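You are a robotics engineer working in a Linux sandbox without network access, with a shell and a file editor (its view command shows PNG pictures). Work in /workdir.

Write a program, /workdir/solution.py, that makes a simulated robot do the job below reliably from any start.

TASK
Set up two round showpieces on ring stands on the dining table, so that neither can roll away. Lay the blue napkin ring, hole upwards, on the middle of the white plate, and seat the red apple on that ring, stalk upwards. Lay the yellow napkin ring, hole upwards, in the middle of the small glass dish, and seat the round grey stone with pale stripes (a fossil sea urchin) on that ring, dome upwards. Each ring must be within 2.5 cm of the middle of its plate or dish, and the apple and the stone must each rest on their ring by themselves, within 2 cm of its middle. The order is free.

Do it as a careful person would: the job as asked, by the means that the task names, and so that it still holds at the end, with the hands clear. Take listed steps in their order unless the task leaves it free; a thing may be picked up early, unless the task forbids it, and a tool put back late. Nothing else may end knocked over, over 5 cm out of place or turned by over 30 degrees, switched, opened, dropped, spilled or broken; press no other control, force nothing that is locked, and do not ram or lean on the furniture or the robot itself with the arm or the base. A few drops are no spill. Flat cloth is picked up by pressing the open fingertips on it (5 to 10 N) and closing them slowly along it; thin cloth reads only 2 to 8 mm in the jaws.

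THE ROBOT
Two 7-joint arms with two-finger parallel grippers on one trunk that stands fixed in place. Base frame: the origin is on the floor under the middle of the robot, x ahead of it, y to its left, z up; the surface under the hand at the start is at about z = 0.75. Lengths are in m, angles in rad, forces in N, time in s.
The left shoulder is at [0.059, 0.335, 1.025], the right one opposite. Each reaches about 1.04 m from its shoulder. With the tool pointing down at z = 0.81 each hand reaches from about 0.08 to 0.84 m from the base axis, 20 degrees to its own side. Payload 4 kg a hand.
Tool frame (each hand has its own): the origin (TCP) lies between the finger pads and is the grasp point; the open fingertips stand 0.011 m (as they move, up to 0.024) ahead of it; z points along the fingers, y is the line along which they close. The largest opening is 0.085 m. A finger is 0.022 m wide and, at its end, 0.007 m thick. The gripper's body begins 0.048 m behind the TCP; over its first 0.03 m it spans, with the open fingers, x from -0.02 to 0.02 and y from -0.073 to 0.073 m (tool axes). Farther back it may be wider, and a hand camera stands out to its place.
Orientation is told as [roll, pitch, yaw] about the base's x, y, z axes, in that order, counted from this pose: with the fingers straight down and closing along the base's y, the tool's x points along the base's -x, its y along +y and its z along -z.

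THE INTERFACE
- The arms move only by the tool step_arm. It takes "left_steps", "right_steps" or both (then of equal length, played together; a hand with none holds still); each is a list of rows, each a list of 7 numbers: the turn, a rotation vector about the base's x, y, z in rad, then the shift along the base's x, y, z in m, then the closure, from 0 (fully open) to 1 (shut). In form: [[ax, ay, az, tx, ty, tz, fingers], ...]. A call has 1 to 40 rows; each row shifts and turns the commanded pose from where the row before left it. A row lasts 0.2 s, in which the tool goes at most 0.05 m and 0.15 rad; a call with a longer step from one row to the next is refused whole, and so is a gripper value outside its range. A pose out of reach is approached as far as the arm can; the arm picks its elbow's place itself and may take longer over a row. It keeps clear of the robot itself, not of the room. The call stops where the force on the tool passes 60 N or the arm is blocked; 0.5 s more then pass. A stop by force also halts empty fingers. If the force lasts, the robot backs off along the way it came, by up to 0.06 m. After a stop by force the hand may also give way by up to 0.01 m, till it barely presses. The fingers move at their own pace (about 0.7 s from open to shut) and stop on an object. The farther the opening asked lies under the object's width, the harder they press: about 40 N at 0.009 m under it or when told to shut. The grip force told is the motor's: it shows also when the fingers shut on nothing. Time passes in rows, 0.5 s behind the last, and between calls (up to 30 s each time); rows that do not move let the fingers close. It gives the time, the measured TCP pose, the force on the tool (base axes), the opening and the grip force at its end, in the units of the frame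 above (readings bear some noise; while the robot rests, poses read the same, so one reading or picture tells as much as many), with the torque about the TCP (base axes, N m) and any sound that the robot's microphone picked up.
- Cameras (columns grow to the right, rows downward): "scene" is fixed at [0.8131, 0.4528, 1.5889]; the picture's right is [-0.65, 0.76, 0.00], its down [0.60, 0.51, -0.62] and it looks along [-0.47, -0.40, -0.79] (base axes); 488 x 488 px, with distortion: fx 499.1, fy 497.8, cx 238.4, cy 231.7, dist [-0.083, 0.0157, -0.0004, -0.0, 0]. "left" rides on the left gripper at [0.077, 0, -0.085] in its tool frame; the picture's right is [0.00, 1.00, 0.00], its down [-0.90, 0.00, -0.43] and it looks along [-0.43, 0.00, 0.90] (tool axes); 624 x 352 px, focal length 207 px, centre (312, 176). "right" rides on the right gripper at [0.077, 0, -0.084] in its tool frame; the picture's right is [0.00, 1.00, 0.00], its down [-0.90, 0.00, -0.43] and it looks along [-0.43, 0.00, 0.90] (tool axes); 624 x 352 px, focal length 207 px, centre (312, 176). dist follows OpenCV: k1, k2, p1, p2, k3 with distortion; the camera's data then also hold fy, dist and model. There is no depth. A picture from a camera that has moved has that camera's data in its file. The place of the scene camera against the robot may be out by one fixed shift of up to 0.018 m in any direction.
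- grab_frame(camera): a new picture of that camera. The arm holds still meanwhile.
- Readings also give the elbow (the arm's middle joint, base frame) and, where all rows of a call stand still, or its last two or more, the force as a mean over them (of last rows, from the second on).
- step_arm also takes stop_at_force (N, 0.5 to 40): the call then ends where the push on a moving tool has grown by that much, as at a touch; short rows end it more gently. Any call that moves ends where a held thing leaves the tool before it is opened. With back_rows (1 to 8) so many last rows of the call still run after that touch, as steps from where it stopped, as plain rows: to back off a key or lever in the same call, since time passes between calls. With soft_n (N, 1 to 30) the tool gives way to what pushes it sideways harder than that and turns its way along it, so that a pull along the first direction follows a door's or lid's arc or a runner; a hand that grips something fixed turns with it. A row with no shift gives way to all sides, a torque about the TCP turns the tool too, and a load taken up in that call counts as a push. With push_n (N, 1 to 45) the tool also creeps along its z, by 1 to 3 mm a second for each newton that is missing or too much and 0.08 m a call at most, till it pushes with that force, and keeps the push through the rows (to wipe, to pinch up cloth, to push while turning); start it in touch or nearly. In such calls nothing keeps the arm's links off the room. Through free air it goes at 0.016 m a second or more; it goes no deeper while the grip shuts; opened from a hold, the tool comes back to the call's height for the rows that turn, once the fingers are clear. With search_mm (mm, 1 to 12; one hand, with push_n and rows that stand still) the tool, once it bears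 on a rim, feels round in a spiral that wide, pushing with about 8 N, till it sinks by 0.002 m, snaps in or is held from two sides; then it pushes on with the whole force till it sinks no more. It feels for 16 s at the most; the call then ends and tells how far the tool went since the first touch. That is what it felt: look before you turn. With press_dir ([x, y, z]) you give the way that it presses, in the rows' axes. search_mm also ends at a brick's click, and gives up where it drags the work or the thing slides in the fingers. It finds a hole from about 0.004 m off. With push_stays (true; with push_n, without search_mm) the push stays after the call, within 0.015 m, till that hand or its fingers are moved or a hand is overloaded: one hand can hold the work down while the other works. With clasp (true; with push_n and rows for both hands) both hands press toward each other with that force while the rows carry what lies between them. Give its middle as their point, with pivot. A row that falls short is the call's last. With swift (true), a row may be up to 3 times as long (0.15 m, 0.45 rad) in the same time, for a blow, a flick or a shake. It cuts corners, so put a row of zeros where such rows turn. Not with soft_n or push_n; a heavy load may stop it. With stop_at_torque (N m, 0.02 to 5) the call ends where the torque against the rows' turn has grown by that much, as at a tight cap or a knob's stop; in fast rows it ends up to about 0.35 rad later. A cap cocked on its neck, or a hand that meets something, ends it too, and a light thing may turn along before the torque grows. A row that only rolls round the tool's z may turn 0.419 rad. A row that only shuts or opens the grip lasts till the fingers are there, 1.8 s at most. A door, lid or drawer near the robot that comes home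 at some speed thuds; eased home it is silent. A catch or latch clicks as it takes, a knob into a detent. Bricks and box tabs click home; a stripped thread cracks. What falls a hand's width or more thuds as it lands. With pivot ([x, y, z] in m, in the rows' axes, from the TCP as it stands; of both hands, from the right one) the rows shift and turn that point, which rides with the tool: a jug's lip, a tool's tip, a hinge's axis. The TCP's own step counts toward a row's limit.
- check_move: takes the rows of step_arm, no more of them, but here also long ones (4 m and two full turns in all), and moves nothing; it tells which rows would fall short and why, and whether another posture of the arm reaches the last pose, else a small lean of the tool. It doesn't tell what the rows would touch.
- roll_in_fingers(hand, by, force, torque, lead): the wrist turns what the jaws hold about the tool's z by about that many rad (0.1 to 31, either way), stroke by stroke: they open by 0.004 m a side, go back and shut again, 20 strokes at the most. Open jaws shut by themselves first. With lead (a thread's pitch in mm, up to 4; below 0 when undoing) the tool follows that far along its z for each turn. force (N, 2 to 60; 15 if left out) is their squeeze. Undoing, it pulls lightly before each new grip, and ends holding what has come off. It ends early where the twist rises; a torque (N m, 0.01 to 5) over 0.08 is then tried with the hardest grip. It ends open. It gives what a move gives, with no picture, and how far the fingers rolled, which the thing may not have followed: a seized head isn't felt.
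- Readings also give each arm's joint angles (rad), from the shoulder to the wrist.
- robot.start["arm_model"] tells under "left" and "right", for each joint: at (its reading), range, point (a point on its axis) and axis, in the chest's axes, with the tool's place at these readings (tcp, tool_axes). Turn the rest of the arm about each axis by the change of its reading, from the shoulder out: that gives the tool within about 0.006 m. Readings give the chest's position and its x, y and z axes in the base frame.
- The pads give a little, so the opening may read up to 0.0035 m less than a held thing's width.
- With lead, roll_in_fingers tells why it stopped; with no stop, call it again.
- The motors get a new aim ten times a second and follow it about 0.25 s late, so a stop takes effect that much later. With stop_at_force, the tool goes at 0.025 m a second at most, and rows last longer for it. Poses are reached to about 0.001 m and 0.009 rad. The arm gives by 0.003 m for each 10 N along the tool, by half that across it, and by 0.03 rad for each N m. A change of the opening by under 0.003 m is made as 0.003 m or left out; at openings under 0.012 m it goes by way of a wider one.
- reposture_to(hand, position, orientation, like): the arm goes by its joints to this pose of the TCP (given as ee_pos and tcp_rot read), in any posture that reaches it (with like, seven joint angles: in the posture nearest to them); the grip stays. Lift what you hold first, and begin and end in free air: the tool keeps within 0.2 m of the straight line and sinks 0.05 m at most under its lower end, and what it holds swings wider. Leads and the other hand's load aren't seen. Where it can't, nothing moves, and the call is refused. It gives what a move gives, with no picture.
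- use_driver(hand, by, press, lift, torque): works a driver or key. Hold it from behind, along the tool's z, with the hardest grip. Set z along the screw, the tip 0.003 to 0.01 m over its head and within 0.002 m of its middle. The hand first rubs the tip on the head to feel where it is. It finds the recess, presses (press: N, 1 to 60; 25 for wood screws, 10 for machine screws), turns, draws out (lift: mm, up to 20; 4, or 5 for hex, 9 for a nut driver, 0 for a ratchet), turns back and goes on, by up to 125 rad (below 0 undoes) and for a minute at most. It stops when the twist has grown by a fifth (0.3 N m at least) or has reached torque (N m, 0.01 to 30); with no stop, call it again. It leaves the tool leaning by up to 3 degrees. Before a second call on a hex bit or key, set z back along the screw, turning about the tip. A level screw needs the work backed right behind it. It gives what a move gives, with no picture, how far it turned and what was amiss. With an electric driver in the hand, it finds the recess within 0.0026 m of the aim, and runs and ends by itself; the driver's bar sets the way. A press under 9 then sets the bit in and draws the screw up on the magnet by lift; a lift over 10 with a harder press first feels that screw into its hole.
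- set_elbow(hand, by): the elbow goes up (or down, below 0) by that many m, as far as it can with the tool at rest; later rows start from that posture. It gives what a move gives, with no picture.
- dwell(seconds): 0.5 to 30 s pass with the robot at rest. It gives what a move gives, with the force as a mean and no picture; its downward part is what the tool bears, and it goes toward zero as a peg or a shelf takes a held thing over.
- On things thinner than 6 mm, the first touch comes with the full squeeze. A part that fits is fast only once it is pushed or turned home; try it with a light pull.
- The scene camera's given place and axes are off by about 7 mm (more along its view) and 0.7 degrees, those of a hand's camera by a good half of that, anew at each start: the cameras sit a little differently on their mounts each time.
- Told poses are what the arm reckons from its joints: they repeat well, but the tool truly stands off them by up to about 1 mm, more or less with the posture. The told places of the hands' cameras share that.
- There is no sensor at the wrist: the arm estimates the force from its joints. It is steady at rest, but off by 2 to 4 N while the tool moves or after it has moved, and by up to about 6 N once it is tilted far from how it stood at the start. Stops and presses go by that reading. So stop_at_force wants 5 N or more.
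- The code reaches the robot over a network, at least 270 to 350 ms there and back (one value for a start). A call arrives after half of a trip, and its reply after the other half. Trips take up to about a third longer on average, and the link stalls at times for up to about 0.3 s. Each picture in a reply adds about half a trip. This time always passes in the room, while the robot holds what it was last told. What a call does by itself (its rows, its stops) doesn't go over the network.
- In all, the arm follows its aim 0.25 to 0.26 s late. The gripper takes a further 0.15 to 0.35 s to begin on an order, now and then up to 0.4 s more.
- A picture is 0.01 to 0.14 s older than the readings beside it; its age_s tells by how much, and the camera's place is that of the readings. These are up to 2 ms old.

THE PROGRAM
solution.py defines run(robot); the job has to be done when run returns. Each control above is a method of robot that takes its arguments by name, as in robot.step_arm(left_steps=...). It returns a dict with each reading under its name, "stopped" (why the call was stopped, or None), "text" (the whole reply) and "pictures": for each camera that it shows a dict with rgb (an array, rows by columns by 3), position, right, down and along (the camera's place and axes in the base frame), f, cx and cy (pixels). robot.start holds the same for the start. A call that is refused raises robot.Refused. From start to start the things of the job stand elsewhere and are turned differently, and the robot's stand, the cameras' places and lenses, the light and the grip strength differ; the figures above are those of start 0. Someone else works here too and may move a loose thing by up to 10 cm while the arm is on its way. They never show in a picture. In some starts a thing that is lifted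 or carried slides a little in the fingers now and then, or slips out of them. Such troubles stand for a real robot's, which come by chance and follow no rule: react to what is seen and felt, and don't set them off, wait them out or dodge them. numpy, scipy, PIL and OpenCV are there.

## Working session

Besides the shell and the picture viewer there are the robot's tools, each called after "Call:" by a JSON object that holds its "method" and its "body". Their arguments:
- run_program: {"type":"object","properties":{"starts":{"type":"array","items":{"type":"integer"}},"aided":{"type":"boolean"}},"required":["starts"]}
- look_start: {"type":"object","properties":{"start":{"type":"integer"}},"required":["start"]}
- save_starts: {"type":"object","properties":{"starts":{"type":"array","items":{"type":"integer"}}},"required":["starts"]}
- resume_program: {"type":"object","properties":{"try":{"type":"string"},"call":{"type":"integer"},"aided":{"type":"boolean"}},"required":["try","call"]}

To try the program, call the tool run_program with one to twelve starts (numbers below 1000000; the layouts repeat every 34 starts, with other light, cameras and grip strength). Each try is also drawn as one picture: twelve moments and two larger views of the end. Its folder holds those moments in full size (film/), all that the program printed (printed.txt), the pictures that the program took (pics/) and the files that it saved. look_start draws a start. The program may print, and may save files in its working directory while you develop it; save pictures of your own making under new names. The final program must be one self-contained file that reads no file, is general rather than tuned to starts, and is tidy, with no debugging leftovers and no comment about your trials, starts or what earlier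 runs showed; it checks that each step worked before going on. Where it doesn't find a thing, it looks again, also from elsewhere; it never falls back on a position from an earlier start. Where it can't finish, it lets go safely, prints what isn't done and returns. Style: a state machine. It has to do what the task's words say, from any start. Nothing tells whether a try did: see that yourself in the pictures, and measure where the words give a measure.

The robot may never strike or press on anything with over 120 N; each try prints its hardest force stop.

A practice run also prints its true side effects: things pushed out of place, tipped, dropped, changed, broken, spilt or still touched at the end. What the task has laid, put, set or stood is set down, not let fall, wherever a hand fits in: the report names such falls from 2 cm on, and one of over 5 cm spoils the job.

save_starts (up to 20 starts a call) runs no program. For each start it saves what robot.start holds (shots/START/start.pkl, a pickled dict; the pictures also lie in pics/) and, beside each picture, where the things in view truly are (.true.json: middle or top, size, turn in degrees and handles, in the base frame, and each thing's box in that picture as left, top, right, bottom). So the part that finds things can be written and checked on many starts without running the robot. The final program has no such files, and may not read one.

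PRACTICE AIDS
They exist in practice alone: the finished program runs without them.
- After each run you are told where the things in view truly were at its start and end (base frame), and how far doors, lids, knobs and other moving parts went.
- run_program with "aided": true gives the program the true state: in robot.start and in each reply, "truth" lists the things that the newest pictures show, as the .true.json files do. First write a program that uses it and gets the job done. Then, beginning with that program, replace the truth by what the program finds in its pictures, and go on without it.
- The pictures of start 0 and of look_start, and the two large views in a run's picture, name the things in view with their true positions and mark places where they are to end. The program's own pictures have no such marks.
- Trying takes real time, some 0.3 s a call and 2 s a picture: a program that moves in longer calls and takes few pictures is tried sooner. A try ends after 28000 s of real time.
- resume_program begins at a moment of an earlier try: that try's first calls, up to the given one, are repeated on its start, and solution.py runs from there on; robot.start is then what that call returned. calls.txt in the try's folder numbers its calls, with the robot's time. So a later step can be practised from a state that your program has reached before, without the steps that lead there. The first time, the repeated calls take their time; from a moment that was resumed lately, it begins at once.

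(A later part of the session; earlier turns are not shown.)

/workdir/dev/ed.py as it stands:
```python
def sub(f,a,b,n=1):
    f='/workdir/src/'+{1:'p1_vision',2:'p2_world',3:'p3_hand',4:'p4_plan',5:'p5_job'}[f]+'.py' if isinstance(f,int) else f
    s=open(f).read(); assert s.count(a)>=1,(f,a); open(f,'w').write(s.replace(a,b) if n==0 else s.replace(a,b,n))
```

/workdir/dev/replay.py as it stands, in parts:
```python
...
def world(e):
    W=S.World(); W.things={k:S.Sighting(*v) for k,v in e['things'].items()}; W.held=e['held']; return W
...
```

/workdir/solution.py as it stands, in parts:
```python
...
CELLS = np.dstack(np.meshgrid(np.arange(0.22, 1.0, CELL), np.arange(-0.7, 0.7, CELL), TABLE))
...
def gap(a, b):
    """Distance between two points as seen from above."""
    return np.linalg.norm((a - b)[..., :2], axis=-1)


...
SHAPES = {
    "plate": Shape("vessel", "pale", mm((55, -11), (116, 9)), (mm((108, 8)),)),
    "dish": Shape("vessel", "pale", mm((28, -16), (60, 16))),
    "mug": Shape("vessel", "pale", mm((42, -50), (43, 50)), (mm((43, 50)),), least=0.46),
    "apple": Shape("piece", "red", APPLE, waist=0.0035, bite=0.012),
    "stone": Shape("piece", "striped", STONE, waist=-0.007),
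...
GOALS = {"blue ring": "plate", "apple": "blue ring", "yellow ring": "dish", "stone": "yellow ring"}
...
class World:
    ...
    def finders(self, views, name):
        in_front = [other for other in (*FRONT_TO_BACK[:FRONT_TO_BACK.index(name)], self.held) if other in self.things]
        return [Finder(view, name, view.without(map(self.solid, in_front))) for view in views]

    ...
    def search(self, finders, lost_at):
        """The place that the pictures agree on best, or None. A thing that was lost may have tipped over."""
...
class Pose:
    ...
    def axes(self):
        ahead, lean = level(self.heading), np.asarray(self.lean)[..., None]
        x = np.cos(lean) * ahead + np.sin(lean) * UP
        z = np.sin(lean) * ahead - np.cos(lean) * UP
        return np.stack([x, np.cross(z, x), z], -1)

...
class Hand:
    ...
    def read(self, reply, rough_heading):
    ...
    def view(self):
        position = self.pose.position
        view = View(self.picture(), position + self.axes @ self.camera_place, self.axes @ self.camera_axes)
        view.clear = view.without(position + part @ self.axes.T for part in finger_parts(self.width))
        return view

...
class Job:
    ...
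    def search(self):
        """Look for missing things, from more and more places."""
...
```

```bash
cd /workdir; cat src/p2_world.py
```

```text
# ---------------------------------------------------------------- the table

HANDLE_SIDES = lathe(mm((62, 0)))


class World:
    """What was last seen of each thing, and the room that this leaves."""

    def __init__(self):
        self.things = {}
        self.held = None
        self.fallen = set()     # things that slipped out of the fingers, and have not been set down since
        self.lost_at = {}       # where each thing was when it last went missing
        self.handle = HANDLE_SIDES[::4]     # where the mug's handle may be, from the mug's middle
        self.spots = np.empty((0, 3))   # where a thing may be set aside

    def solid(self, name):
        seen = self.things[name]
        return seen.centre + lathe(SHAPES[name].body, seen.axis, 24)

    def standing(self, *kinds):
        return {name: seen for name, seen in self.things.items()
                if name != self.held and SHAPES[name].kind in kinds}

    def sits_on(self, name, other):
        """Whether this is a piece that is borne by that ring."""
        upper, lower = self.things[name], self.things[other]
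        return (SHAPES[name].kind == "piece" and SHAPES[other].kind == "ring" and not lower.tipped
                and gap(upper.centre, lower.centre) < 0.018
                and upper.centre[2] - lower.centre[2] > SHAPES[name].half_height)

    def covered(self, ring):
        """Whether a piece sits on this ring."""
        return any(self.sits_on(piece, ring) for piece in self.standing("piece"))

    def in_place(self, name):
        """Whether the thing stands in the middle of its base, whichever way up."""
        base = GOALS[name]
        return (name in self.things and name != self.held and self.placed(base)
                and gap(self.things[name].centre, self.things[base].centre) < CENTRED
                and (base in BOWLS or self.sits_on(name, base)))

    def placed(self, name):
        """Whether the thing was set down and seen to stand upright in its place, and its base likewise."""
        seen = self.things.get(name)
        if name not in GOALS:
            return seen is not None
        return self.in_place(name) and seen.checked and not seen.tipped and name not in self.fallen

    def blocker(self, name):
        """A thing of the job that sits on this one or takes up the place that it is to go to."""
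        base = GOALS[name]
        for other in GOALS:
            if other not in self.things or other in (name, base):
                continue
            room = gap(self.things[other].centre, self.things[base].centre) - SHAPES[other].radius
            if self.sits_on(other, name) or room < SHAPES[name].radius + 0.005:
                return other
        return None

    def ready_for(self, name):
        return self.placed(GOALS[name]) and not self.blocker(name)

    def props(self, name):
        """The upright rings that a tipped piece leans against."""
        seen, reach = self.things[name], SHAPES[name].radius + RING[:, 0].max() + 0.005
        return [ring for ring, prop in self.standing("ring").items()
                if ring in GOALS and SHAPES[name].kind == "piece" and seen.tipped and not prop.tipped
                and gap(seen.centre, prop.centre) < reach and not self.covered(ring)]

    def rest_height(self, name, centres, axis):
        """How high the thing's middle is when it rests at each of these places."""
        body = lathe(SHAPES[name].body, axis, 16)
        ground = np.full((len(centres), len(body)), TABLE)
        for other, seen in self.standing("vessel", "ring").items():
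            offset = gap(centres, seen.centre)
            if other in BOWLS and SHAPES[name].kind != "vessel":
                inside = offset < SHAPES[other].radius
                surface = TABLE + np.interp(gap(centres[inside, None] + body, seen.centre), *BOWLS[other].T)
                ground[inside] = np.maximum(ground[inside], surface)
            elif SHAPES[other].kind == "ring" and SHAPES[name].kind == "piece" and not seen.tipped:
                over = offset < SHAPES[other].radius + 0.6 * SHAPES[name].radius
                ground[over] = self.solid(other)[:, 2].max()
        return (ground - body[:, 2]).max(1)

    def skyline(self, points, margin, skip=None):
        """The height of whatever stands within a margin of each point, as seen from above."""
        height = np.full(points.shape[:-1], TABLE)
        for name, seen in self.things.items():
            if name in (skip, self.held):
                continue
            solid, offset = self.solid(name), gap(points, seen.centre) - margin
            over = offset < gap(solid, seen.centre).max()
            if name == "mug":
                over |= gap(points[..., None, :], seen.centre + self.handle).min(-1) < 0.022 + margin
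            top = TABLE + np.interp(offset + 2 * margin, *BOWLS[name].T) if name in BOWLS else solid[:, 2].max()
            height = np.maximum(height, np.where(over, top, TABLE))
        return height

    def headroom(self, points, margin=0.012):
        """How far the points have to rise to clear everything by a margin."""
        return (self.skyline(points, margin) + margin - points[..., 2]).max()

    def finders(self, views, name):
        in_front = [other for other in (*FRONT_TO_BACK[:FRONT_TO_BACK.index(name)], self.held) if other in self.things]
        return [Finder(view, name, view.without(map(self.solid, in_front))) for view in views]

    def note(self, name, seen):
        if seen:
            self.things[name] = seen
        elif name in self.things:
            self.lost_at[name] = self.things.pop(name).centre

    def observe(self, views, names, closely=None):
        """Check these things against new pictures, one of them from close by."""
        for name in names:
            known = self.things.get(name)
            if name != self.held and not (known and SHAPES[name].kind == "ring" and self.covered(name)):
                finders = self.finders(views, name)
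                self.note(name, self.confirm(finders, known, name == closely) if known
                          else self.search(finders, self.lost_at.get(name)))

    def inspect(self, views, name):
        """Settle how a thing lies, from views from several sides."""
        known = self.things[name]
        finders = [finder for finder in self.finders(views, name) if finder.showing(known.centre) > 0.7]
        seen = orient(finders, orient(finders, known)) if finders else None
        self.note(name, replace(seen, checked=True) if seen and seen.score > SHAPES[name].least - 0.12 else None)

    def confirm(self, finders, known, closely):
        """The sighting that holds now: the old one, a better one, one elsewhere, or None."""
        plain = [finder for finder in finders
                 if finder.view.exact and finder.showing(known.centre, known.axis) > 0.6]
        if not plain:   # its place is hidden, so only seeing it somewhere else tells anything
            elsewhere = self.search(finders, None) if finders[0].name in GOALS else None
            moved = elsewhere and elsewhere.score > 0.7 and gap(elsewhere.centre, known.centre) > 0.035
            return elsewhere if moved else known
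        judge = closely and not known.checked
        seen = max((self.locate(finder, known, judge) for finder in plain), key=lambda s: s.score)
        seen = replace(seen, checked=known.checked or (judge and not seen.tipped))
        allowance = 0.15 if seen.checked and seen.tipped else 0.0
        if seen.score < 0.7 - 2 * allowance:
            elsewhere = self.search(finders, known.centre if seen.score < 0.5 else None)
            if elsewhere and elsewhere.score > seen.score + 0.1:
                return elsewhere
        if seen.score < plain[0].shape.least - 0.12 - allowance:
            return None
        moved = gap(seen.centre, known.centre) > 0.03 * seen.distance
        return seen if closely or moved or seen.distance < known.distance + 0.03 else known

    def search(self, finders, lost_at):
        """The place that the pictures agree on best, or None. A thing that was lost may have tipped over."""
        name, shape, found = finders[0].name, finders[0].shape, []
        rivals = [(seen.centre, 0.75 * (shape.radius + SHAPES[other].radius))
                  for other, seen in self.standing(shape.kind).items() if other != name]
        for fell_at in [None, lost_at] if name in GOALS and lost_at is not None else [None]:
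            for finder in finders:
                for centre in finder.candidates(fell_at):
                    seen = self.locate(finder, Sighting(centre, UP), judge=fell_at is not None)
                    if (seen.score > shape.least and finder.showing(seen.centre, seen.axis) > 0.5
                            and all(gap(seen.centre, rival) > room for rival, room in rivals)):
                        found.append(seen)
            if any(seen.score > 0.68 for seen in found):
                break

        def agreement(seen):
            return sum(finder.fit(seen.centre, seen.axis, 0.025).score for finder in finders
                       if finder.showing(seen.centre, seen.axis) > 0.4) - seen.distance

        return max(found, key=agreement, default=None)

    def locate(self, finder, guess, judge=False):
        """Fit near a guess, if need be with a new axis, and slide along the line of sight to where it rests."""
        seen = finder.fit(guess.centre, guess.axis, 0.01, 0.015)
        if judge:
            seen = orient([finder], guess if finder.name == "stone" else seen)
        ray = seen.centre - finder.view.position
        rises = TABLE + np.arange(0.01, 0.08, 0.0005) - seen.centre[2]
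        centres = seen.centre + rises[:, None] * ray / ray[2]
        if guess.checked and guess.tipped:
            heights = np.full(len(centres), guess.centre[2])
        else:
            heights = self.rest_height(finder.name, centres, seen.axis)
        best = np.argmin(np.abs(heights - centres[:, 2]) + 0.2 * np.abs(rises))
        resting = finder.fit(np.append(centres[best, :2], heights[best]), seen.axis, 0.003)
        propped = seen.score > resting.score + 0.12 and seen.distance < 0.27 and seen.centre[2] > TABLE + 0.01
        return seen if propped else resting

    def find_handle(self, views):
        """Note on which side the mug's handle stands out; on every side, if it does not show."""
        if "mug" in self.things:
            signs = sum(Finder(view, "mug", view.clear).handle(self.things["mug"].centre) for view in views)
            self.handle = HANDLE_SIDES[[np.argmax(signs)]] if signs.max() > 0.4 else HANDLE_SIDES[::4]

    def map_spots(self, views):
        """Note the places among the things that lie well within the edges of the table."""
        even = np.any([view.even() for view in views if view.exact], 0)
        among = np.zeros_like(even)
        for name, seen in self.things.items():
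            offset = gap(CELLS, seen.centre)
            among |= offset < 0.2
            if name in GOALS:
                even |= offset < SHAPES[name].radius + 0.02
        room = CELL * cv2.distanceTransform(np.pad(even, 1).astype(np.uint8), cv2.DIST_L2, 5)[1:-1, 1:-1]
        self.spots = CELLS[::20, ::20][(among & (room > 0.075))[::20, ::20]]

    def free_spots(self, name):
        """The noted places that have room for this thing now."""
        return self.spots[self.skyline(self.spots, SHAPES[name].radius + 0.04, name) <= TABLE]
```

```bash
cd /workdir; cat src/p3_hand.py src/p4_plan.py
```

```text
# ---------------------------------------------------------------- the hands

OPEN = 0.085
TRAVEL = 0.895      # height of the TCP at which an empty hand clears all that stands on the table
WRIST = 0.31        # from the TCP back to the wrist
WRIST_RANGE = (0.275, 0.713)    # from the shoulder
LEVEL_TOOL = np.diag([-1, 1, -1])   # the tool's axes at roll, pitch and yaw zero
MIRROR = np.array([1, -1, 1])
# Edges of an open finger that its own camera sees, in the tool frame.
FINGER_EDGES = mm(((11, 50, -25), (11, 50, 7)), ((11, 44.1, -25), (11, 44.1, 7)),
                  ((11, 45, -27), (11, 49, -27)), ((11, 45, 8.5), (11, 49, 8.5)),
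                  ((-11, 43, -22), (-11, 43, 6)), ((-9, 43, 10), (9, 43, 10)),
                  ((11, 36.7, -41), (11, 26.7, -53)), ((11, 7, -49.5), (11, 14, -49.5)))
# The gripper's body, its camera and the wrist, in the tool frame.
HOUSING = np.vstack([lathe(mm((42, -80), (42, -115), (46, -150), (47, -200), (47, -250)), UP, 12),
                     lattice(mm(-60), mm(-20, 20), mm(-85, -130)),
                     lattice(mm(70, 92, 115), mm(-25, 25), mm(-85, -135)),
                     lattice(mm(60, 100), mm(-47, 47), mm(-145, -185))])


class Trouble(Exception):
    """A step did not work out."""


@dataclass(frozen=True, eq=False)
class Pose:
    """Fingers down and leaning towards the heading, with the camera on that side."""
    position: np.ndarray
    heading: float
    lean: float

    @property
    def axes(self):
        ahead, lean = level(self.heading), np.asarray(self.lean)[..., None]
        x = np.cos(lean) * ahead + np.sin(lean) * UP
        z = np.sin(lean) * ahead - np.cos(lean) * UP
        return np.stack([x, np.cross(z, x), z], -1)

    def carried(self, points):
        """Points of the tool frame in the base frame."""
        return self.position[..., None, :] + points @ np.swapaxes(self.axes, -1, -2)

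    def shifted(self, shift):
        return replace(self, position=self.position + shift)

    def at_height(self, z):
        return self.shifted((z - self.position[2]) * UP)

    def way_to(self, other, count):
        return [Pose(*(a + (b - a) * share for a, b in zip(vars(self).values(), vars(other).values())))
                for share in np.linspace(0, 1, count + 1)[1:]]


def fingertip(width):
    """How far the fingertips stand ahead of the TCP at an opening."""
    return np.interp(width, mm(16, 42.5, 60, 77, 85), mm(24.1, 22.2, 19.1, 14.3, 11))


def finger_parts(width):
    """Convex point sets of the pads, their links and the palm, in the tool frame."""
    inner, tip = width / 2, fingertip(width)
    pad = lattice(mm(-11, 0, 11), inner + mm(0, 7.5), tip + mm(0, -19, -38))
    knuckle = lattice(mm(-12, 12), inner + mm(2, 18), tip + mm(-38, -48))
    root = lattice(mm(-18, 18), mm(18, 73), mm(-62, -75))
    palm = lattice(mm(-12, 12), mm(-30, 0, 30), mm(-49, -70))
    link = np.linspace(knuckle, root, 4).reshape(-1, 3)
    return [pad, pad * MIRROR, link, link * MIRROR, palm]


def hand_points(width):
    return np.vstack([*finger_parts(width), HOUSING])


def camera_shift(views):
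    """How far a hand's camera sits off its told place, from views of its open fingers."""
    edges = np.concatenate([FINGER_EDGES, FINGER_EDGES * MIRROR])
    lines = [np.linspace(a, b, max(4, int(np.linalg.norm(b - a) / 0.003))) for a, b in edges]
    points = np.vstack(lines)
    tangents = np.vstack([np.gradient(line, axis=0) for line in lines])
    shift, span = np.zeros(3), mm(12, 12, 20)
    for count in (21, 9, 9):
        shifts = shift + lattice(*[np.linspace(-1, 1, count)] * 3) * span
        score = 0
        for view in views:
            along = unit(view.project(points + tangents) - view.project(points))
            pixels = view.project(points - (shifts @ view.axes.T)[:, None])
            score = score + view.edge(pixels, along[:, ::-1] * [1, -1]).mean(1)
        shift, span = shifts[np.argmax(score)], span * 3 / (count - 1)
    return views[0].axes @ shift


class Hand:
    """One arm with its gripper and its camera."""

    def __init__(self, robot, name):
        self.robot, self.name = robot, name
        model = robot.start["arm_model"][name]
        self.shoulder = np.add(robot.start["chest position"], model["point"][1])
        self.side = np.sign(self.shoulder[1])
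        self.home = Pose(np.array([0.55, 0.28 * self.side, 1.0]), 0.0, np.radians(25))
        self.aside = Pose(np.array([0.45, 0.50 * self.side, 1.05]), 0.4 * self.side, np.radians(15))
        self.home_joints = None
        self.opening = OPEN
        self.gripping = False
        # The hand starts half a turn from heading 0, on the side that its last joint stands on.
        self.read(robot.start, np.pi * np.sign(model["at"][6] * model["axis"][6][2]))
        picture = robot.start["pictures"][name]
        self.camera_place = self.axes.T @ (picture["position"] - self.pose.position)
        self.camera_axes = self.axes.T @ View.told_axes(picture)

    def read(self, reply, rough_heading):
        turn = Rotation.from_euler("xyz", reply[f"{self.name}_tcp_rot"])
        self.axes = turn.as_matrix() @ LEVEL_TOOL
        heading = np.arctan2(self.axes[0, 1], -self.axes[1, 1])
        heading += 2 * np.pi * np.round((rough_heading - heading) / (2 * np.pi))
        self.pose = Pose(np.array(reply[f"{self.name}_ee_pos"]), heading, np.arcsin(self.axes[2, 0]))
        self.width = reply[f"{self.name}_gripper_width"]
        self.squeeze = reply[f"{self.name}_gripper_force"]
        self.joints = np.array(reply[f"{self.name}_joint angles"])

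    def bearing(self, point):
        return np.arctan2(*(point - self.shoulder)[1::-1])

    def picture(self):
        return self.robot.grab_frame(camera=self.name)["pictures"][self.name]

    def calibrate(self):
        pictures = self.robot.start["pictures"][self.name], self.picture()
        self.camera_place += camera_shift([View(p, self.camera_place, self.camera_axes) for p in pictures])

    def view(self):
        position = self.pose.position
        view = View(self.picture(), position + self.axes @ self.camera_place, self.axes @ self.camera_axes)
        view.clear = view.without(position + part @ self.axes.T for part in finger_parts(self.width))
        return view

    def rows(self, poses):
        """Rows that lead from where the hand stands through these poses."""
        closure = float(np.clip(1 - self.opening / OPEN, 0, 1))
        rows, position, axes = [], self.pose.position, self.axes
        for pose in poses:
            turn = Rotation.from_matrix(pose.axes @ axes.T).as_rotvec()
            rows.append([*turn.tolist(), *(pose.position - position).tolist(), closure])
            position, axes = pose.position, pose.axes
        return rows

    def can_pass(self, *poses):
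        way = [step for a, b in zip((self.pose, *poses), poses) for step in a.way_to(b, 4)]
        return "would fall short" not in self.robot.check_move(**{f"{self.name}_steps": self.rows(way)})["text"]

    def step(self, poses, **options):
        """Run through the poses in one call; tell whether it was stopped."""
        reply = self.robot.step_arm(**{f"{self.name}_steps": self.rows(poses)}, **options)
        self.read(reply, (self.pose.heading + poses[-1].heading) / 2)
        if self.gripping and self.squeeze < 5:
            self.gripping = False
            raise Trouble("nothing is left between the fingers")
        return reply["stopped"] is not None

    def reach(self, target, stride, **options):
        """Go straight to a pose; tell whether it was stopped on the way."""
        turn = np.hypot(target.heading - self.pose.heading, target.lean - self.pose.lean)
        count = int(max(np.linalg.norm(target.position - self.pose.position) / stride, turn / 0.12)) + 1
        way = self.pose.way_to(target, count)
        return any(self.step(way[first:first + 40], **options) for first in range(0, count, 40))

    def move(self, target, stride=0.03, **options):
        for _ in range(2):
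            stopped = self.reach(target, stride, **options)
            if np.linalg.norm(target.position - self.pose.position) < 0.004:
                return
            if stopped:
                break
        raise Trouble(f"the {self.name} hand did not get through")

    def rise(self, height=TRAVEL):
        if self.pose.position[2] < height - 0.004:
            self.move(self.pose.at_height(height), 0.02)

    def park(self, pose):
        if np.linalg.norm(self.pose.position - pose.position) > 0.01:
            self.rise()
            self.opening = OPEN
            self.move(pose)

    def go_home(self):
        """Park over the table, in the posture that the arm first had there."""
        self.park(self.home)
        if self.home_joints is None:
            self.home_joints = self.joints
        elif self.twist() > 0.8:
            turn = Rotation.from_matrix(self.home.axes @ LEVEL_TOOL).as_euler("xyz")
            self.read(self.robot.reposture_to(hand=self.name, position=self.home.position.tolist(),
                                              orientation=turn.tolist(), like=self.home_joints.tolist()), 0.0)

    def twist(self):
        """How far the upper arm, the forearm and the wrist are wound from their home posture."""
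        return np.linalg.norm((self.joints - self.home_joints)[[2, 4, 5]])

    def set_fingers(self, opening):
        self.opening, self.gripping = opening, False
        self.step([self.pose])


# ---------------------------------------------------------------- planning

TURNS = np.radians(np.arange(-120, 121, 12))    # headings, from the shoulder's bearing
LEANS = np.radians(np.arange(-35, 56, 5))
MAX_CROSSING = 0.22     # how far a hand may go to the other hand's side


def wide(name):
    """The opening with which the fingers pass round a thing."""
    return min(OPEN, 2 * SHAPES[name].radius + 0.016)


def grip_position(world, name, seen, pose):
    """Where the TCP has to be, as the tool is turned in `pose`, to grip a thing by its waist."""
    shape, axes = SHAPES[name], pose.axes
    width = 2 * shape.radius
    position = seen.centre + shape.waist * seen.axis - (fingertip(width) - shape.bite) * axes[..., 2]
    # Over a low waist the pads must stay off the ground, and so grip with their lowest corner.
    lowest = replace(pose, position=position).carried(finger_parts(width)[0])[..., 2].min(-1)
    ground = seen.centre[2] + lathe(shape.body, seen.axis)[:, 2].min()
    lift = np.maximum(ground + 0.002 - lowest, 0)[..., None]
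    return position + lift * (UP + np.tan(pose.lean)[..., None] * level(pose.heading))


class Stances:
    """All the ways in which a hand could stand at a thing, and what speaks against each."""

    def __init__(self, world, hand, name, seen):
        self.all = Pose(None, *np.meshgrid(hand.bearing(seen.centre) + TURNS, LEANS, indexing="ij"))
        self.all = replace(self.all, position=grip_position(world, name, seen, self.all))
        crossing = max(0, -hand.side * seen.centre[1])
        self.cost = 0.6 * TURNS[:, None] ** 2 + 2 * (LEANS - np.radians(12)) ** 2
        self.cost += 3 * crossing if crossing < MAX_CROSSING else np.inf

        wrist = self.all.position - WRIST * self.all.axes[..., 2] - hand.shoulder
        for rise in (0, TRAVEL - self.all.position[..., 2:]):
            stretch = np.linalg.norm(wrist + rise * UP, axis=-1)
            self.cost += 0.3 * ramp(stretch, WRIST_RANGE[1] - 0.02, WRIST_RANGE[1])
            self.cost[(stretch < WRIST_RANGE[0]) | (stretch > WRIST_RANGE[1])] = np.inf

        points = self.all.carried(hand_points(wide(name)))
        for margin, weight in ((0.001, 30), (0.006, 4), (0.014, 1.5)):
            skyline = world.skyline(points, margin, name)
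            depth = np.where(skyline > TABLE, skyline + margin / 2, TABLE) - points[..., 2]
            self.cost += weight * np.sqrt(ramp(depth, 0, 0.01).sum(-1))

    def pose(self, turn, lean):
        return Pose(*(values[turn, lean] for values in vars(self.all).values()))


@dataclass(eq=False)
class Errand:
    """One thing to be picked up and set down, on its base or else on a spot of the table."""
    name: str
    base: str
    spot: np.ndarray
    hand: Hand
    pick: Pose
    place: Pose
    cost: float
    source: np.ndarray = None   # where the thing stood, once it is held
    offset: np.ndarray = None   # its middle and axis in the tool frame
    axis: np.ndarray = None
    passes: int = 0


def standing_at(world, name, spot, axis=UP):
    return Sighting(np.append(spot[:2], world.rest_height(name, spot[None], axis)), axis)


def tilt_cost(name, axes_in_tool, on_base):
    """What speaks against setting a held thing down at each lean, for the tilt that it then has."""
    ups = Pose(None, np.zeros_like(LEANS), LEANS).axes[:, 2]
    cosine = axes_in_tool @ ups.T
    left = np.arccos(np.clip(np.abs(cosine) if SHAPES[name].kind == "ring" else cosine, -1, 1))
    return np.where(left < 0.2, 40 * left ** 2, np.inf) if on_base else 20 * left


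def errands(world, hands, name, base, failed):
    """Ways to bring a thing onto its base, or else onto a free spot; picks like failed ones cost more."""
    seen, choices = world.things[name], []
    goal = world.things.get(GOALS[name], seen).centre
    if base or (name == "stone" and tilt(seen.axis) > 2.5):
        spots = {0: goal}   # turned halfway over, the stone stays on its side only in its ring
    else:
        spots = {2 * gap(spot, seen.centre) + 4 * gap(spot, goal) + 1e-6 * i: spot
                 for i, spot in enumerate(world.free_spots(name))}
    for hand in hands:
        picks = Stances(world, hand, name, seen)
        axes_in_tool = seen.axis @ picks.all.axes
        pick_cost = picks.cost + 30 * axes_in_tool[..., 1] ** 2 + 2 * gap(hand.pose.position, seen.centre)
        for earlier in failed:
            if earlier.name == name and earlier.hand is hand:
                pick_cost += 2 * ramp(np.abs(picks.all.heading - earlier.pick.heading), 0.4, 0)
        tilts = tilt_cost(name, axes_in_tool, base is not None)
        for detour in sorted(spots)[:16]:
            places = Stances(world, hand, name, standing_at(world, name, spots[detour]))
            if seen.tipped:     # it may need a further turn there, beginning with the opposite lean
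                places.cost += np.minimum(places.cost[:, ::-1], 3)
            cost = pick_cost[..., None] + tilts + places.cost.min(0) + detour
            for turn, lean, last in zip(*np.unravel_index(np.argsort(cost, axis=None)[:12], cost.shape)):
                place = places.pose(np.argmin(places.cost[:, last]), last)
                pick = picks.pose(turn, lean)
                choices.append(Errand(name, base, spots[detour], hand, pick, place, cost[turn, lean, last]))
    return [errand for errand in choices if errand.cost < np.inf]
```

```bash
cd /workdir; cat src/p5_job.py; cat dev/mk.py dev/hookdrop.py dev/tail.py
```

```text
# ---------------------------------------------------------------- the state machine

NEEDED = (*BOWLS, *GOALS)
MAX_GOES = 25       # at each thing
MAX_PASSES = 5      # over its place, for each pick
MAX_TROUBLES = 20
MAX_STATES = 400
# Further places to look from, for the left hand: x, y, heading and lean in degrees.
LOOKOUTS = ((0.45, 0.10, -30, 15), (0.72, 0.14, -15, 40), (0.42, 0.50, 20, 10), (0.72, 0.45, 10, 40))
# Places to look at one thing from: how far beyond it and to its left, and the lean in degrees.
ROUND = ((-0.03, 0, 25), (0.10, 0, 5), (-0.03, 0.18, 25), (-0.15, 0, 30), (-0.03, -0.18, 25))


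class State(Enum):
    SURVEY = auto()
    SEARCH = auto()
    CHOOSE = auto()
    INSPECT = auto()
    APPROACH = auto()
    GRASP = auto()
    CARRY = auto()
    SET_DOWN = auto()
    RELEASE = auto()
    RECOVER = auto()
    REVIEW = auto()
    GIVE_UP = auto()
    DONE = auto()


class Job:
    """Each state is a method that does one step, checks it and names the next state."""

    def __init__(self, robot):
        self.robot = robot
        self.hands = [Hand(robot, "left"), Hand(robot, "right")]
        self.world = World()
        self.errand = None
        self.subject = None     # the thing that is being dealt with
        self.goes = Counter()
        self.failed = []        # errands that did not work out
        self.troubles = 0
        self.unfound = set()    # things that a whole search did not turn up
        self.reviewed = False   # nothing has been touched since the last look at the whole table

    def run(self):
        state = State.SURVEY
        for _ in range(MAX_STATES):
            try:
                state = getattr(self, state.name.lower())()
            except (Trouble, self.robot.Refused) as trouble:
                print(f"{state.name}: {trouble}")
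                self.troubles += 1
                state = State.RECOVER if self.troubles < MAX_TROUBLES else State.GIVE_UP
            if state in (State.DONE, State.GIVE_UP):
                break
        if state is not State.DONE:
            self.give_up()
        self.report()

    # ------------------------------------------------------------ states

    def survey(self):
        """Bring both cameras over the table, calibrate them and find the things."""
        for hand in self.hands:
            hand.go_home()
            hand.calibrate()
        self.world.map_spots(self.look_at_table())
        return State.CHOOSE

    def search(self):
        """Look for missing things, from more and more places."""
        self.look_at_table()
        for x, y, heading, lean in LOOKOUTS:
            for hand in self.hands:
                pose = Pose(np.array([x, y * hand.side, 0.97]), np.radians(heading) * hand.side, np.radians(lean))
                if self.missing() and hand.can_pass(pose):
                    hand.move(pose)
                    self.world.observe([hand.view(), self.scene()], SHAPES)
                    hand.go_home()
        self.unfound |= self.missing()
        return State.CHOOSE

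    def choose(self):
        """Plan the first step that is still to do."""
        self.errand = None
        if self.missing():
            return State.SEARCH
        world = self.world
        for name, base in GOALS.items():
            if world.placed(name) or name not in world.things or not world.placed(base):
                continue
            blocker = None if world.things[name].tipped else world.blocker(name)
            name = self.subject = blocker or name
            seen = world.things[name]
            self.goes[name] += 1
            if self.goes[name] > MAX_GOES:
                continue
            if not seen.checked and (seen.tipped or world.in_place(name)):
                return State.INSPECT
            direct = None if blocker or seen.tipped else self.plan(self.hands, [name], base)
            self.errand = direct or self.plan(self.hands, [name, *world.props(name)], None)
            if self.errand:
                return State.APPROACH
        return State.DONE if self.reviewed else State.REVIEW

    def inspect(self):
        """Look from several sides at a thing that has fallen or does not seem to stand upright."""
        centre = self.world.things[self.subject].centre
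        hand = min(self.hands, key=lambda hand: gap(hand.shoulder, centre))
        self.make_way(hand)
        hand.opening = OPEN
        hand.rise()
        bearing, views = hand.bearing(centre), []
        for beyond, left, lean in ROUND:
            position = centre + beyond * level(bearing) + left * level(bearing + np.pi / 2)
            pose = Pose(position, bearing, np.radians(lean)).at_height(TRAVEL)
            if hand.can_pass(pose):
                hand.move(pose)
                views.append(hand.view())
        self.world.inspect(views, self.subject)
        return State.CHOOSE

    def approach(self):
        """Go down round the thing in stages, as long as each look finds it where it was."""
        errand, hand = self.errand, self.errand.hand
        hand.rise()
        hand.opening = wide(errand.name)
        hand.move(errand.pick.at_height(TRAVEL))
        if not self.still_there(NEEDED, 0.012):
            return State.CHOOSE
        tips = errand.pick.carried(finger_parts(hand.width)[0])[:, 2].min()
        top = self.world.solid(errand.name)[:, 2].max()
        hand.move(errand.pick.shifted((top + 0.015 - tips) * UP), 0.02)
        if not self.still_there([errand.name], 0.004):
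            return State.CHOOSE
        hand.move(errand.pick, 0.005, stop_at_force=10)
        if errand.base and not self.still_there([errand.name], 0.004):
            hand.rise()
            return State.CHOOSE
        return State.GRASP

    def grasp(self):
        """Close the fingers and make sure that the thing sits well between them."""
        errand, hand, world = self.errand, self.errand.hand, self.world
        self.reviewed = False
        width, seen = 2 * SHAPES[errand.name].radius, world.things[errand.name]
        hand.set_fingers(width - 0.014)
        if hand.squeeze < 8 or abs(hand.width - width) > 0.008:
            raise Trouble(f"the fingers missed the {errand.name}")
        errand.source = seen.centre
        errand.offset = hand.axes.T @ (seen.centre - hand.pose.position)
        errand.axis = hand.axes.T @ seen.axis
        if self.look_in_hand(hand.view()) > 0.007:
            raise Trouble(f"the {errand.name} is gripped off its middle")
        world.held, hand.gripping = errand.name, True
        return State.CARRY

    def carry(self):
        """Bring the thing over its place, and check that this is still where it was."""
        errand = self.errand
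        errand.passes += 1
        if errand.passes > MAX_PASSES:
            raise Trouble(f"the {errand.name} does not come to the middle of its place")
        place = self.resting_pose()
        self.convey(place)
        return State.SET_DOWN if gap(self.look_at_place(), place.position) < 0.012 else State.CARRY

    def set_down(self):
        """Lower the thing until it is borne, and check that it is then where it should be."""
        hand, place = self.errand.hand, self.resting_pose()
        hand.move(place.shifted(0.010 * UP), 0.01)
        self.touch_down(place)
        return State.RELEASE if gap(self.look_at_place(), hand.pose.position) < 0.005 else State.CARRY

    def release(self):
        """Let go, draw the hand straight up, and see how the thing stands by itself."""
        hand = self.errand.hand
        self.let_go()
        self.world.fallen.discard(self.errand.name)
        self.world.observe([hand.view()], NEEDED, closely=self.errand.name)
        return State.CHOOSE

    def recover(self):
        """Put back what is still held; with empty fingers, back off and look for the thing afresh."""
        errand, world = self.errand, self.world
        if errand is None:
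            return State.SURVEY
        self.failed.append(errand)
        if errand.hand.gripping and errand.place is not errand.pick:
            self.errand = replace(errand, base=None, spot=errand.source, place=errand.pick, passes=0)
            return State.CARRY
        if errand.hand.gripping:
            self.lower_here()
            return State.RELEASE
        world.note(errand.name, None)
        if world.held:
            world.fallen.add(errand.name)
            world.lost_at[errand.name] = errand.hand.pose.position
        self.let_go()
        world.observe([errand.hand.view()], NEEDED)
        return State.CHOOSE

    def review(self):
        """With both hands out of the way, check the whole table once more."""
        self.look_at_table()
        self.reviewed = True
        return State.CHOOSE

    def give_up(self):
        """Put down what is held and take the hands away, as far as that still works."""
        steps = [self.lower_here, self.let_go] if self.errand else []
        for step in (*steps, self.look_at_table):
            try:
                step()
            except (Trouble, self.robot.Refused) as trouble:
                print(f"GIVE_UP: {trouble}")

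    def report(self):
        for name, base in GOALS.items():
            if self.world.placed(name):
                print(f"Done: the {name} stands on the {base}.")
            else:
                lost = [thing for thing in (name, base) if thing not in self.world.things]
                reason = f" The {lost[0]} was not found." if lost else ""
                print(f"Not done: the {name} does not stand as it should on the {base}.{reason}")

    # ------------------------------------------------------------ planning

    def plan(self, hands, names, base):
        """The best errand with one of these things that one of these hands can go through, or None."""
        choices = [errand for name in names for errand in errands(self.world, hands, name, base, self.failed)]
        for errand in sorted(choices, key=lambda errand: errand.cost)[:40]:
            self.make_way(errand.hand)
            pick, place = errand.pick, errand.place
            if errand.hand.can_pass(pick.at_height(TRAVEL), pick, pick.shifted(0.05 * UP),
                                    place.shifted(0.05 * UP), place, place.at_height(TRAVEL)):
                return errand
        return None

    def make_way(self, hand):
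        """Unwind this arm if it needs it, and take the other one aside."""
        if hand.twist() > 1.6:
            hand.go_home()
        for other in self.hands:
            if other is not hand:
                other.park(other.aside)

    # ------------------------------------------------------------ looking

    def missing(self):
        self.unfound -= set(self.world.things)
        return set(SHAPES) - set(self.world.things) - self.unfound

    def scene(self):
        return View(self.robot.grab_frame(camera="scene")["pictures"]["scene"])

    def look_at_table(self):
        for hand in self.hands:
            hand.go_home()
        views = [*(hand.view() for hand in self.hands), self.scene()]
        self.world.observe(views, SHAPES)
        self.world.find_handle(views)
        return views

    def still_there(self, names, tolerance):
        """Look with the working hand; if the thing to pick has hardly changed, aim at it afresh."""
        errand, world = self.errand, self.world
        before = world.things[errand.name]
        world.observe([errand.hand.view()], names, closely=errand.name)
        seen = world.things.get(errand.name)
        if seen is None or not seen.checked or gap(seen.centre, before.centre) > tolerance:
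            return False
        if errand.base and (world.placed(errand.name) or not world.ready_for(errand.name)):
            return False
        errand.pick = replace(errand.pick, position=grip_position(world, errand.name, seen, errand.pick))
        return True

    def look_in_hand(self, view):
        """Measure how the thing sits in the fingers; tell how far it has shifted across the pads."""
        errand, hand = self.errand, self.errand.hand
        seen = Sighting(hand.pose.position + hand.axes @ errand.offset, hand.axes @ errand.axis)
        if errand.base:     # for a thing that is only set aside, the reckoned place is good enough
            seen = Finder(view, errand.name, view.clear).fit(seen.centre, seen.axis, 0.01, 0.012, pull=12)
            if seen.score < 0.2:
                raise Trouble(f"the {errand.name} does not show between the fingers")
        before, errand.offset = errand.offset, hand.axes.T @ (seen.centre - hand.pose.position)
        self.world.things[errand.name] = seen
        return abs(errand.offset[0] - before[0])

    def look_at_place(self):
        """Check the held thing and its base; tell where the hand has to be to set it down."""
        errand, world = self.errand, self.world
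        view = errand.hand.view()
        self.look_in_hand(view)
        world.observe([view], NEEDED)
        if errand.base and not world.ready_for(errand.name):
            raise Trouble(f"the {errand.base} is not ready for the {errand.name}")
        return self.resting_pose().position

    # ------------------------------------------------------------ moving a held thing

    def resting_pose(self):
        """The pose of the hand in which the held thing rests where it is to go."""
        errand, world = self.errand, self.world
        spot = world.things[errand.base].centre if errand.base else errand.spot
        axes = errand.place.axes
        resting = standing_at(world, errand.name, spot, axes @ errand.axis)
        return replace(errand.place, position=resting.centre - axes @ errand.offset)

    def convey(self, target):
        """Carry the held thing over a pose, no higher than the things on the way demand."""
        errand, hand = self.errand, self.errand.hand
        load = errand.offset + lathe(SHAPES[errand.name].body, errand.axis, 12)
        points = np.vstack([hand_points(hand.width), load])
        height = target.position[2] + 0.015
        start = hand.pose.at_height(height)
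        way = [start, *start.way_to(target.at_height(height), 30)]
        height += max(0, self.world.headroom(np.array([pose.carried(points) for pose in way])))
        if "mug" not in self.world.things:
            height = max(height, TRAVEL + 0.01)
        if abs(height - hand.pose.position[2]) > 0.004:
            hand.move(hand.pose.at_height(height), 0.015)
        hand.move(target.at_height(height), 0.02)

    def touch_down(self, place):
        """Go down slowly until the hand feels the thing being borne at about this pose."""
        hand = self.errand.hand
        for _ in range(3):
            if not hand.reach(place.shifted(-0.016 * UP), 0.001, stop_at_force=5):
                raise Trouble(f"nothing bears the {self.errand.name}")
            if hand.pose.position[2] < place.position[2] + 0.005:
                return
        if hand.pose.position[2] > place.position[2] + 0.012:
            raise Trouble(f"something is in the way of the {self.errand.name}")

    def lower_here(self):
        """Lower what is held onto whatever lies beneath it."""
        hand = self.errand.hand
        if hand.gripping:
            hand.reach(hand.pose.at_height(TABLE + 0.015), 0.002, stop_at_force=6)

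    def let_go(self):
        hand = self.errand.hand
        self.world.held = None
        hand.set_fingers(max(hand.width, wide(self.errand.name)))
        hand.rise(min(TRAVEL, hand.pose.position[2] + 0.02))
        hand.rise()


def run(robot):
    Job(robot).run()
import glob,sys,types
def source(): return ''.join(open(f).read() for f in sorted(glob.glob('/workdir/src/p*.py')))
def module():
    m=types.ModuleType('sol'); sys.modules['sol']=m; exec(compile(source(),'sol','exec'),m.__dict__); return m
if __name__=='__main__':
    open('/workdir/solution.py','w').write(source()+''.join(open('/workdir/dev/%s.py'%t).read() for t in sys.argv[1:]))

def setup(j):
    rng = np.random.default_rng(int(j.robot.start['pictures']['scene']['rgb'].sum()) % 100000)
    budget = dict(BUDGET); plan = {}
    def hook(h, k):
        e = j.errand; rows = [list(r) for r in k[h + '_steps']]
        if not e or not e.hand.gripping or _J['state'] != 'carry' or budget.get(e.name, 0) <= 0 or not e.base: return k
        lateral = np.linalg.norm(np.sum(rows, 0)[3:5])
        if lateral < 0.02 or (lateral > 0.07 and rng.random() < 0.2): return k
        budget[e.name] -= 1
        i = int(rng.integers(max(0, len(rows) - 7), max(1, len(rows) - 2))); rows = rows[:i + 3]
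        for r in rows[i:]: r[6] = max(0.0, 1 - (2 * SHAPES[e.name].radius + 0.006) / OPEN)
        rows.append([0] * 6 + [rows[-1][6]])
        dbg('PRINT FORCED DROP', e.name, np.round(e.hand.pose.position + np.sum(rows[:i + 2], 0)[3:6], 3))
        return {h + '_steps': rows}
    _J['hook'] = hook
BUDGET = {'blue ring': 1, 'apple': 2, 'yellow ring': 1, 'stone': 2}


# ======================= development wrapper =======================
import builtins, pickle, time, traceback
_OUT = open('out.txt', 'w'); _LOG = []; _J = {}
def dbg(*a): builtins.print(*a, file=_OUT, flush=True)
def print(*a): builtins.print(*a); dbg('PRINT', *a)
np.set_printoptions(suppress=True, precision=4, linewidth=250)
class Proxy:
    def __init__(s, r):
        s.r = r; s.start = r.start; s.Refused = r.Refused; s.reading = {k: v for k, v in r.start.items() if k != 'pictures'}; s.checks = 0
        for c in ('scene', 'left', 'right'): _LOG.append(dict(tag='start', cam=c, pic=r.start['pictures'][c], reading=s.reading, truth=r.start.get('truth'), things={}))
    def step_arm(s, **k):
        h = 'left' if 'left_steps' in k else 'right'
        if 'hook' in _J: k = _J['hook'](h, k)
        r = s.reading = s.r.step_arm(**k); rows = np.array(k[h + '_steps']); p = _J['job'].hands[h == 'right'].pose.position
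        dbg('   %5.1f %s n%d' % (r['time_s'], h[0], len(rows)), np.array(r[h + '_ee_pos']), 'err', np.round(1000 * (r[h + '_ee_pos'] - p - rows[:, 3:6].sum(0)), 1), 'F', r[h + '_contact_force'], 'w', r[h + '_gripper_width'], r[h + '_gripper_force'], (r['stopped'] or '')[:110], *[l[:150] for l in r['text'].split('\n') if not l.startswith(('time', 'left', 'right', 'chest', 'stopped'))])
        return r
    def reposture_to(s, **k):
        j0 = s.reading[k['hand'] + '_joint angles']; r = s.reading = s.r.reposture_to(**k); dbg('PRINT reposture', k['hand'], j0, r[k['hand'] + '_joint angles'], r['stopped']); return r
    def check_move(s, **k):
        r = s.r.check_move(**k)
        if 'would fall short' in r['text']: dbg('   check:', r['text'][:120].replace('\n', ' '))
        return r
    def grab_frame(s, camera):
        r = s.r.grab_frame(camera=camera); j = _J['job']
        _LOG.append(dict(tag='%d %s %s' % (len(_LOG), _J['state'], j.errand.name.split()[0] if j.errand else ''), cam=camera, pic=r['pictures'][camera], reading=s.reading, truth=r.get('truth'),
                         things={k: (v.centre, v.axis, v.score, v.distance, v.checked) for k, v in j.world.things.items()}, held=j.world.held, mount={h.name: (h.camera_place.copy(), h.camera_axes) for h in j.hands}))
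        return r
_TN = {'apple': 'apple', 'stone': 'fossil sea urchin', 'dish': 'glass dish', 'plate': 'dinner plate', 'mug': 'chequered mug'}
def _desc(n, v):
    if v is None: return n + ':GONE'
    t = [t for e in _LOG[-3:][::-1] for t in e['truth'] or [] if t['name'] == _TN.get(n, 'napkin ring') and (e is _LOG[-1] or _J['state'] in ('survey', 'review', 'search'))]
    t = min(t, key=lambda t: np.linalg.norm(t['centre'] - v.centre), default=None)
    return '%s:%s s%.2f t%.0f' % (n.split()[0], np.round(v.centre, 3), v.score, np.degrees(tilt(v.axis))) + (' e%s/%s' % (np.round(1000 * (v.centre - t['centre'])).astype(int), t['tilt']) if t and n != 'mug' else '')
def _wrap():
    for st in State:
        n = st.name.lower()
        if hasattr(Job, n):
            def f(self, _f=getattr(Job, n), _n=n):
                _J['state'] = _n; dbg(_n.upper()); r = _f(self)
                if _n == 'choose' and r is State.APPROACH:
                    e = self.errand; dbg('  plan', e.name, '->', e.base or e.spot, e.hand.name, 'pick', np.degrees([e.pick.heading, e.pick.lean]).round(), 'place', np.degrees([e.place.heading, e.place.lean]).round())
                return r
            setattr(Job, n, f)
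    ob = World.observe
    def observe(self, views, names, closely=None):
        old = dict(self.things); t = time.process_time(); ob(self, views, names, closely)
        dbg('  #%d obs %.1fs' % (len(_LOG) - 1, time.process_time() - t), ' | '.join(_desc(n, self.things.get(n)) for n in SHAPES if self.things.get(n) is not old.get(n)))
    World.observe = observe
    ins = World.inspect
    def inspect(self, views, name):
        t = time.process_time(); ins(self, views, name); s = self.things.get(name)
        dbg('PRINT  #%d inspected n%d %.1fs' % (len(_LOG) - 1, len(views), time.process_time() - t), _desc(name, s), s and np.round(s.axis, 2))
    World.inspect = inspect
    li = Job.look_in_hand
    def look_in_hand(self, view):
        r = li(self, view); dbg('  #%d in hand' % (len(_LOG) - 1), np.round(self.errand.offset * 1000, 1), _desc(self.errand.name, self.world.things[self.errand.name])); return r
    Job.look_in_hand = look_in_hand
_wrap()
def run(robot):
    _J['state'] = ''; j = _J['job'] = Job(Proxy(robot))
    if 'setup' in globals(): setup(j)
    try: j.run()
    except Exception: print(traceback.format_exc())
    finally: pickle.dump(_LOG, open('log.pkl', 'wb'))
```

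```bash
cd /workdir; cp -r src /tmp/src_v15; cat dev/ed.py; python3 - <<'E'
import sys; sys.path.insert(0,'dev')
from ed import sub
sub(1,'''        """The share of the thing's outline that is in plain view."""
        if (centre - self.view.position) @ self.view.axes[:, 2] < 0.05:
            return 0.0
''','''        """The share of the thing's outline that is in plain view; a grazing view from afar does not count."""
        sight = centre - self.view.position
        if sight @ self.view.axes[:, 2] < 0.05 or -sight[2] < 0.4 * (np.linalg.norm(sight) - 0.11):
            return 0.0
''')
sub(2,'''            elsewhere = self.search(finders, None) if finders[0].name in GOALS else None
            moved = elsewhere and elsewhere.score > 0.7 and gap(elsewhere.centre, known.centre) > 0.035
''','''            elsewhere = self.search(finders, None) if finders[0].name in GOALS else None
            moved = elsewhere and elsewhere.score > 0.7 and 0.035 < gap(elsewhere.centre, known.centre) < NEARBY
''')
sub(2,'''            if elsewhere and elsewhere.score > seen.score + 0.1:
''','''            if elsewhere and elsewhere.score > seen.score + 0.1 and gap(elsewhere.centre, known.centre) < NEARBY:
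''')
sub(1,'''CENTRED = 0.012         # a smaller offset counts as in the middle
''','''CENTRED = 0.012         # a smaller offset counts as in the middle
NEARBY = 0.15           # how far from its last place a thing is looked for first
''')
sub(1,'''gap(CELLS, fell_at) < 0.15''','''gap(CELLS, fell_at) < NEARBY''')
sub(5,'''        if "mug" not in self.world.things:
            height''','''        if len(self.world.things) < len(SHAPES):    # a missing thing may stand anywhere on the way
            height''')
E
python3 dev/mk.py tail hookdrop; python3 -c "import ast;ast.parse(open('solution.py').read())"
```

```text
def sub(f,a,b,n=1):
    f='/workdir/src/'+{1:'p1_vision',2:'p2_world',3:'p3_hand',4:'p4_plan',5:'p5_job'}[f]+'.py' if isinstance(f,int) else f
    s=open(f).read(); assert s.count(a)>=1,(f,a); open(f,'w').write(s.replace(a,b) if n==0 else s.replace(a,b,n))
```

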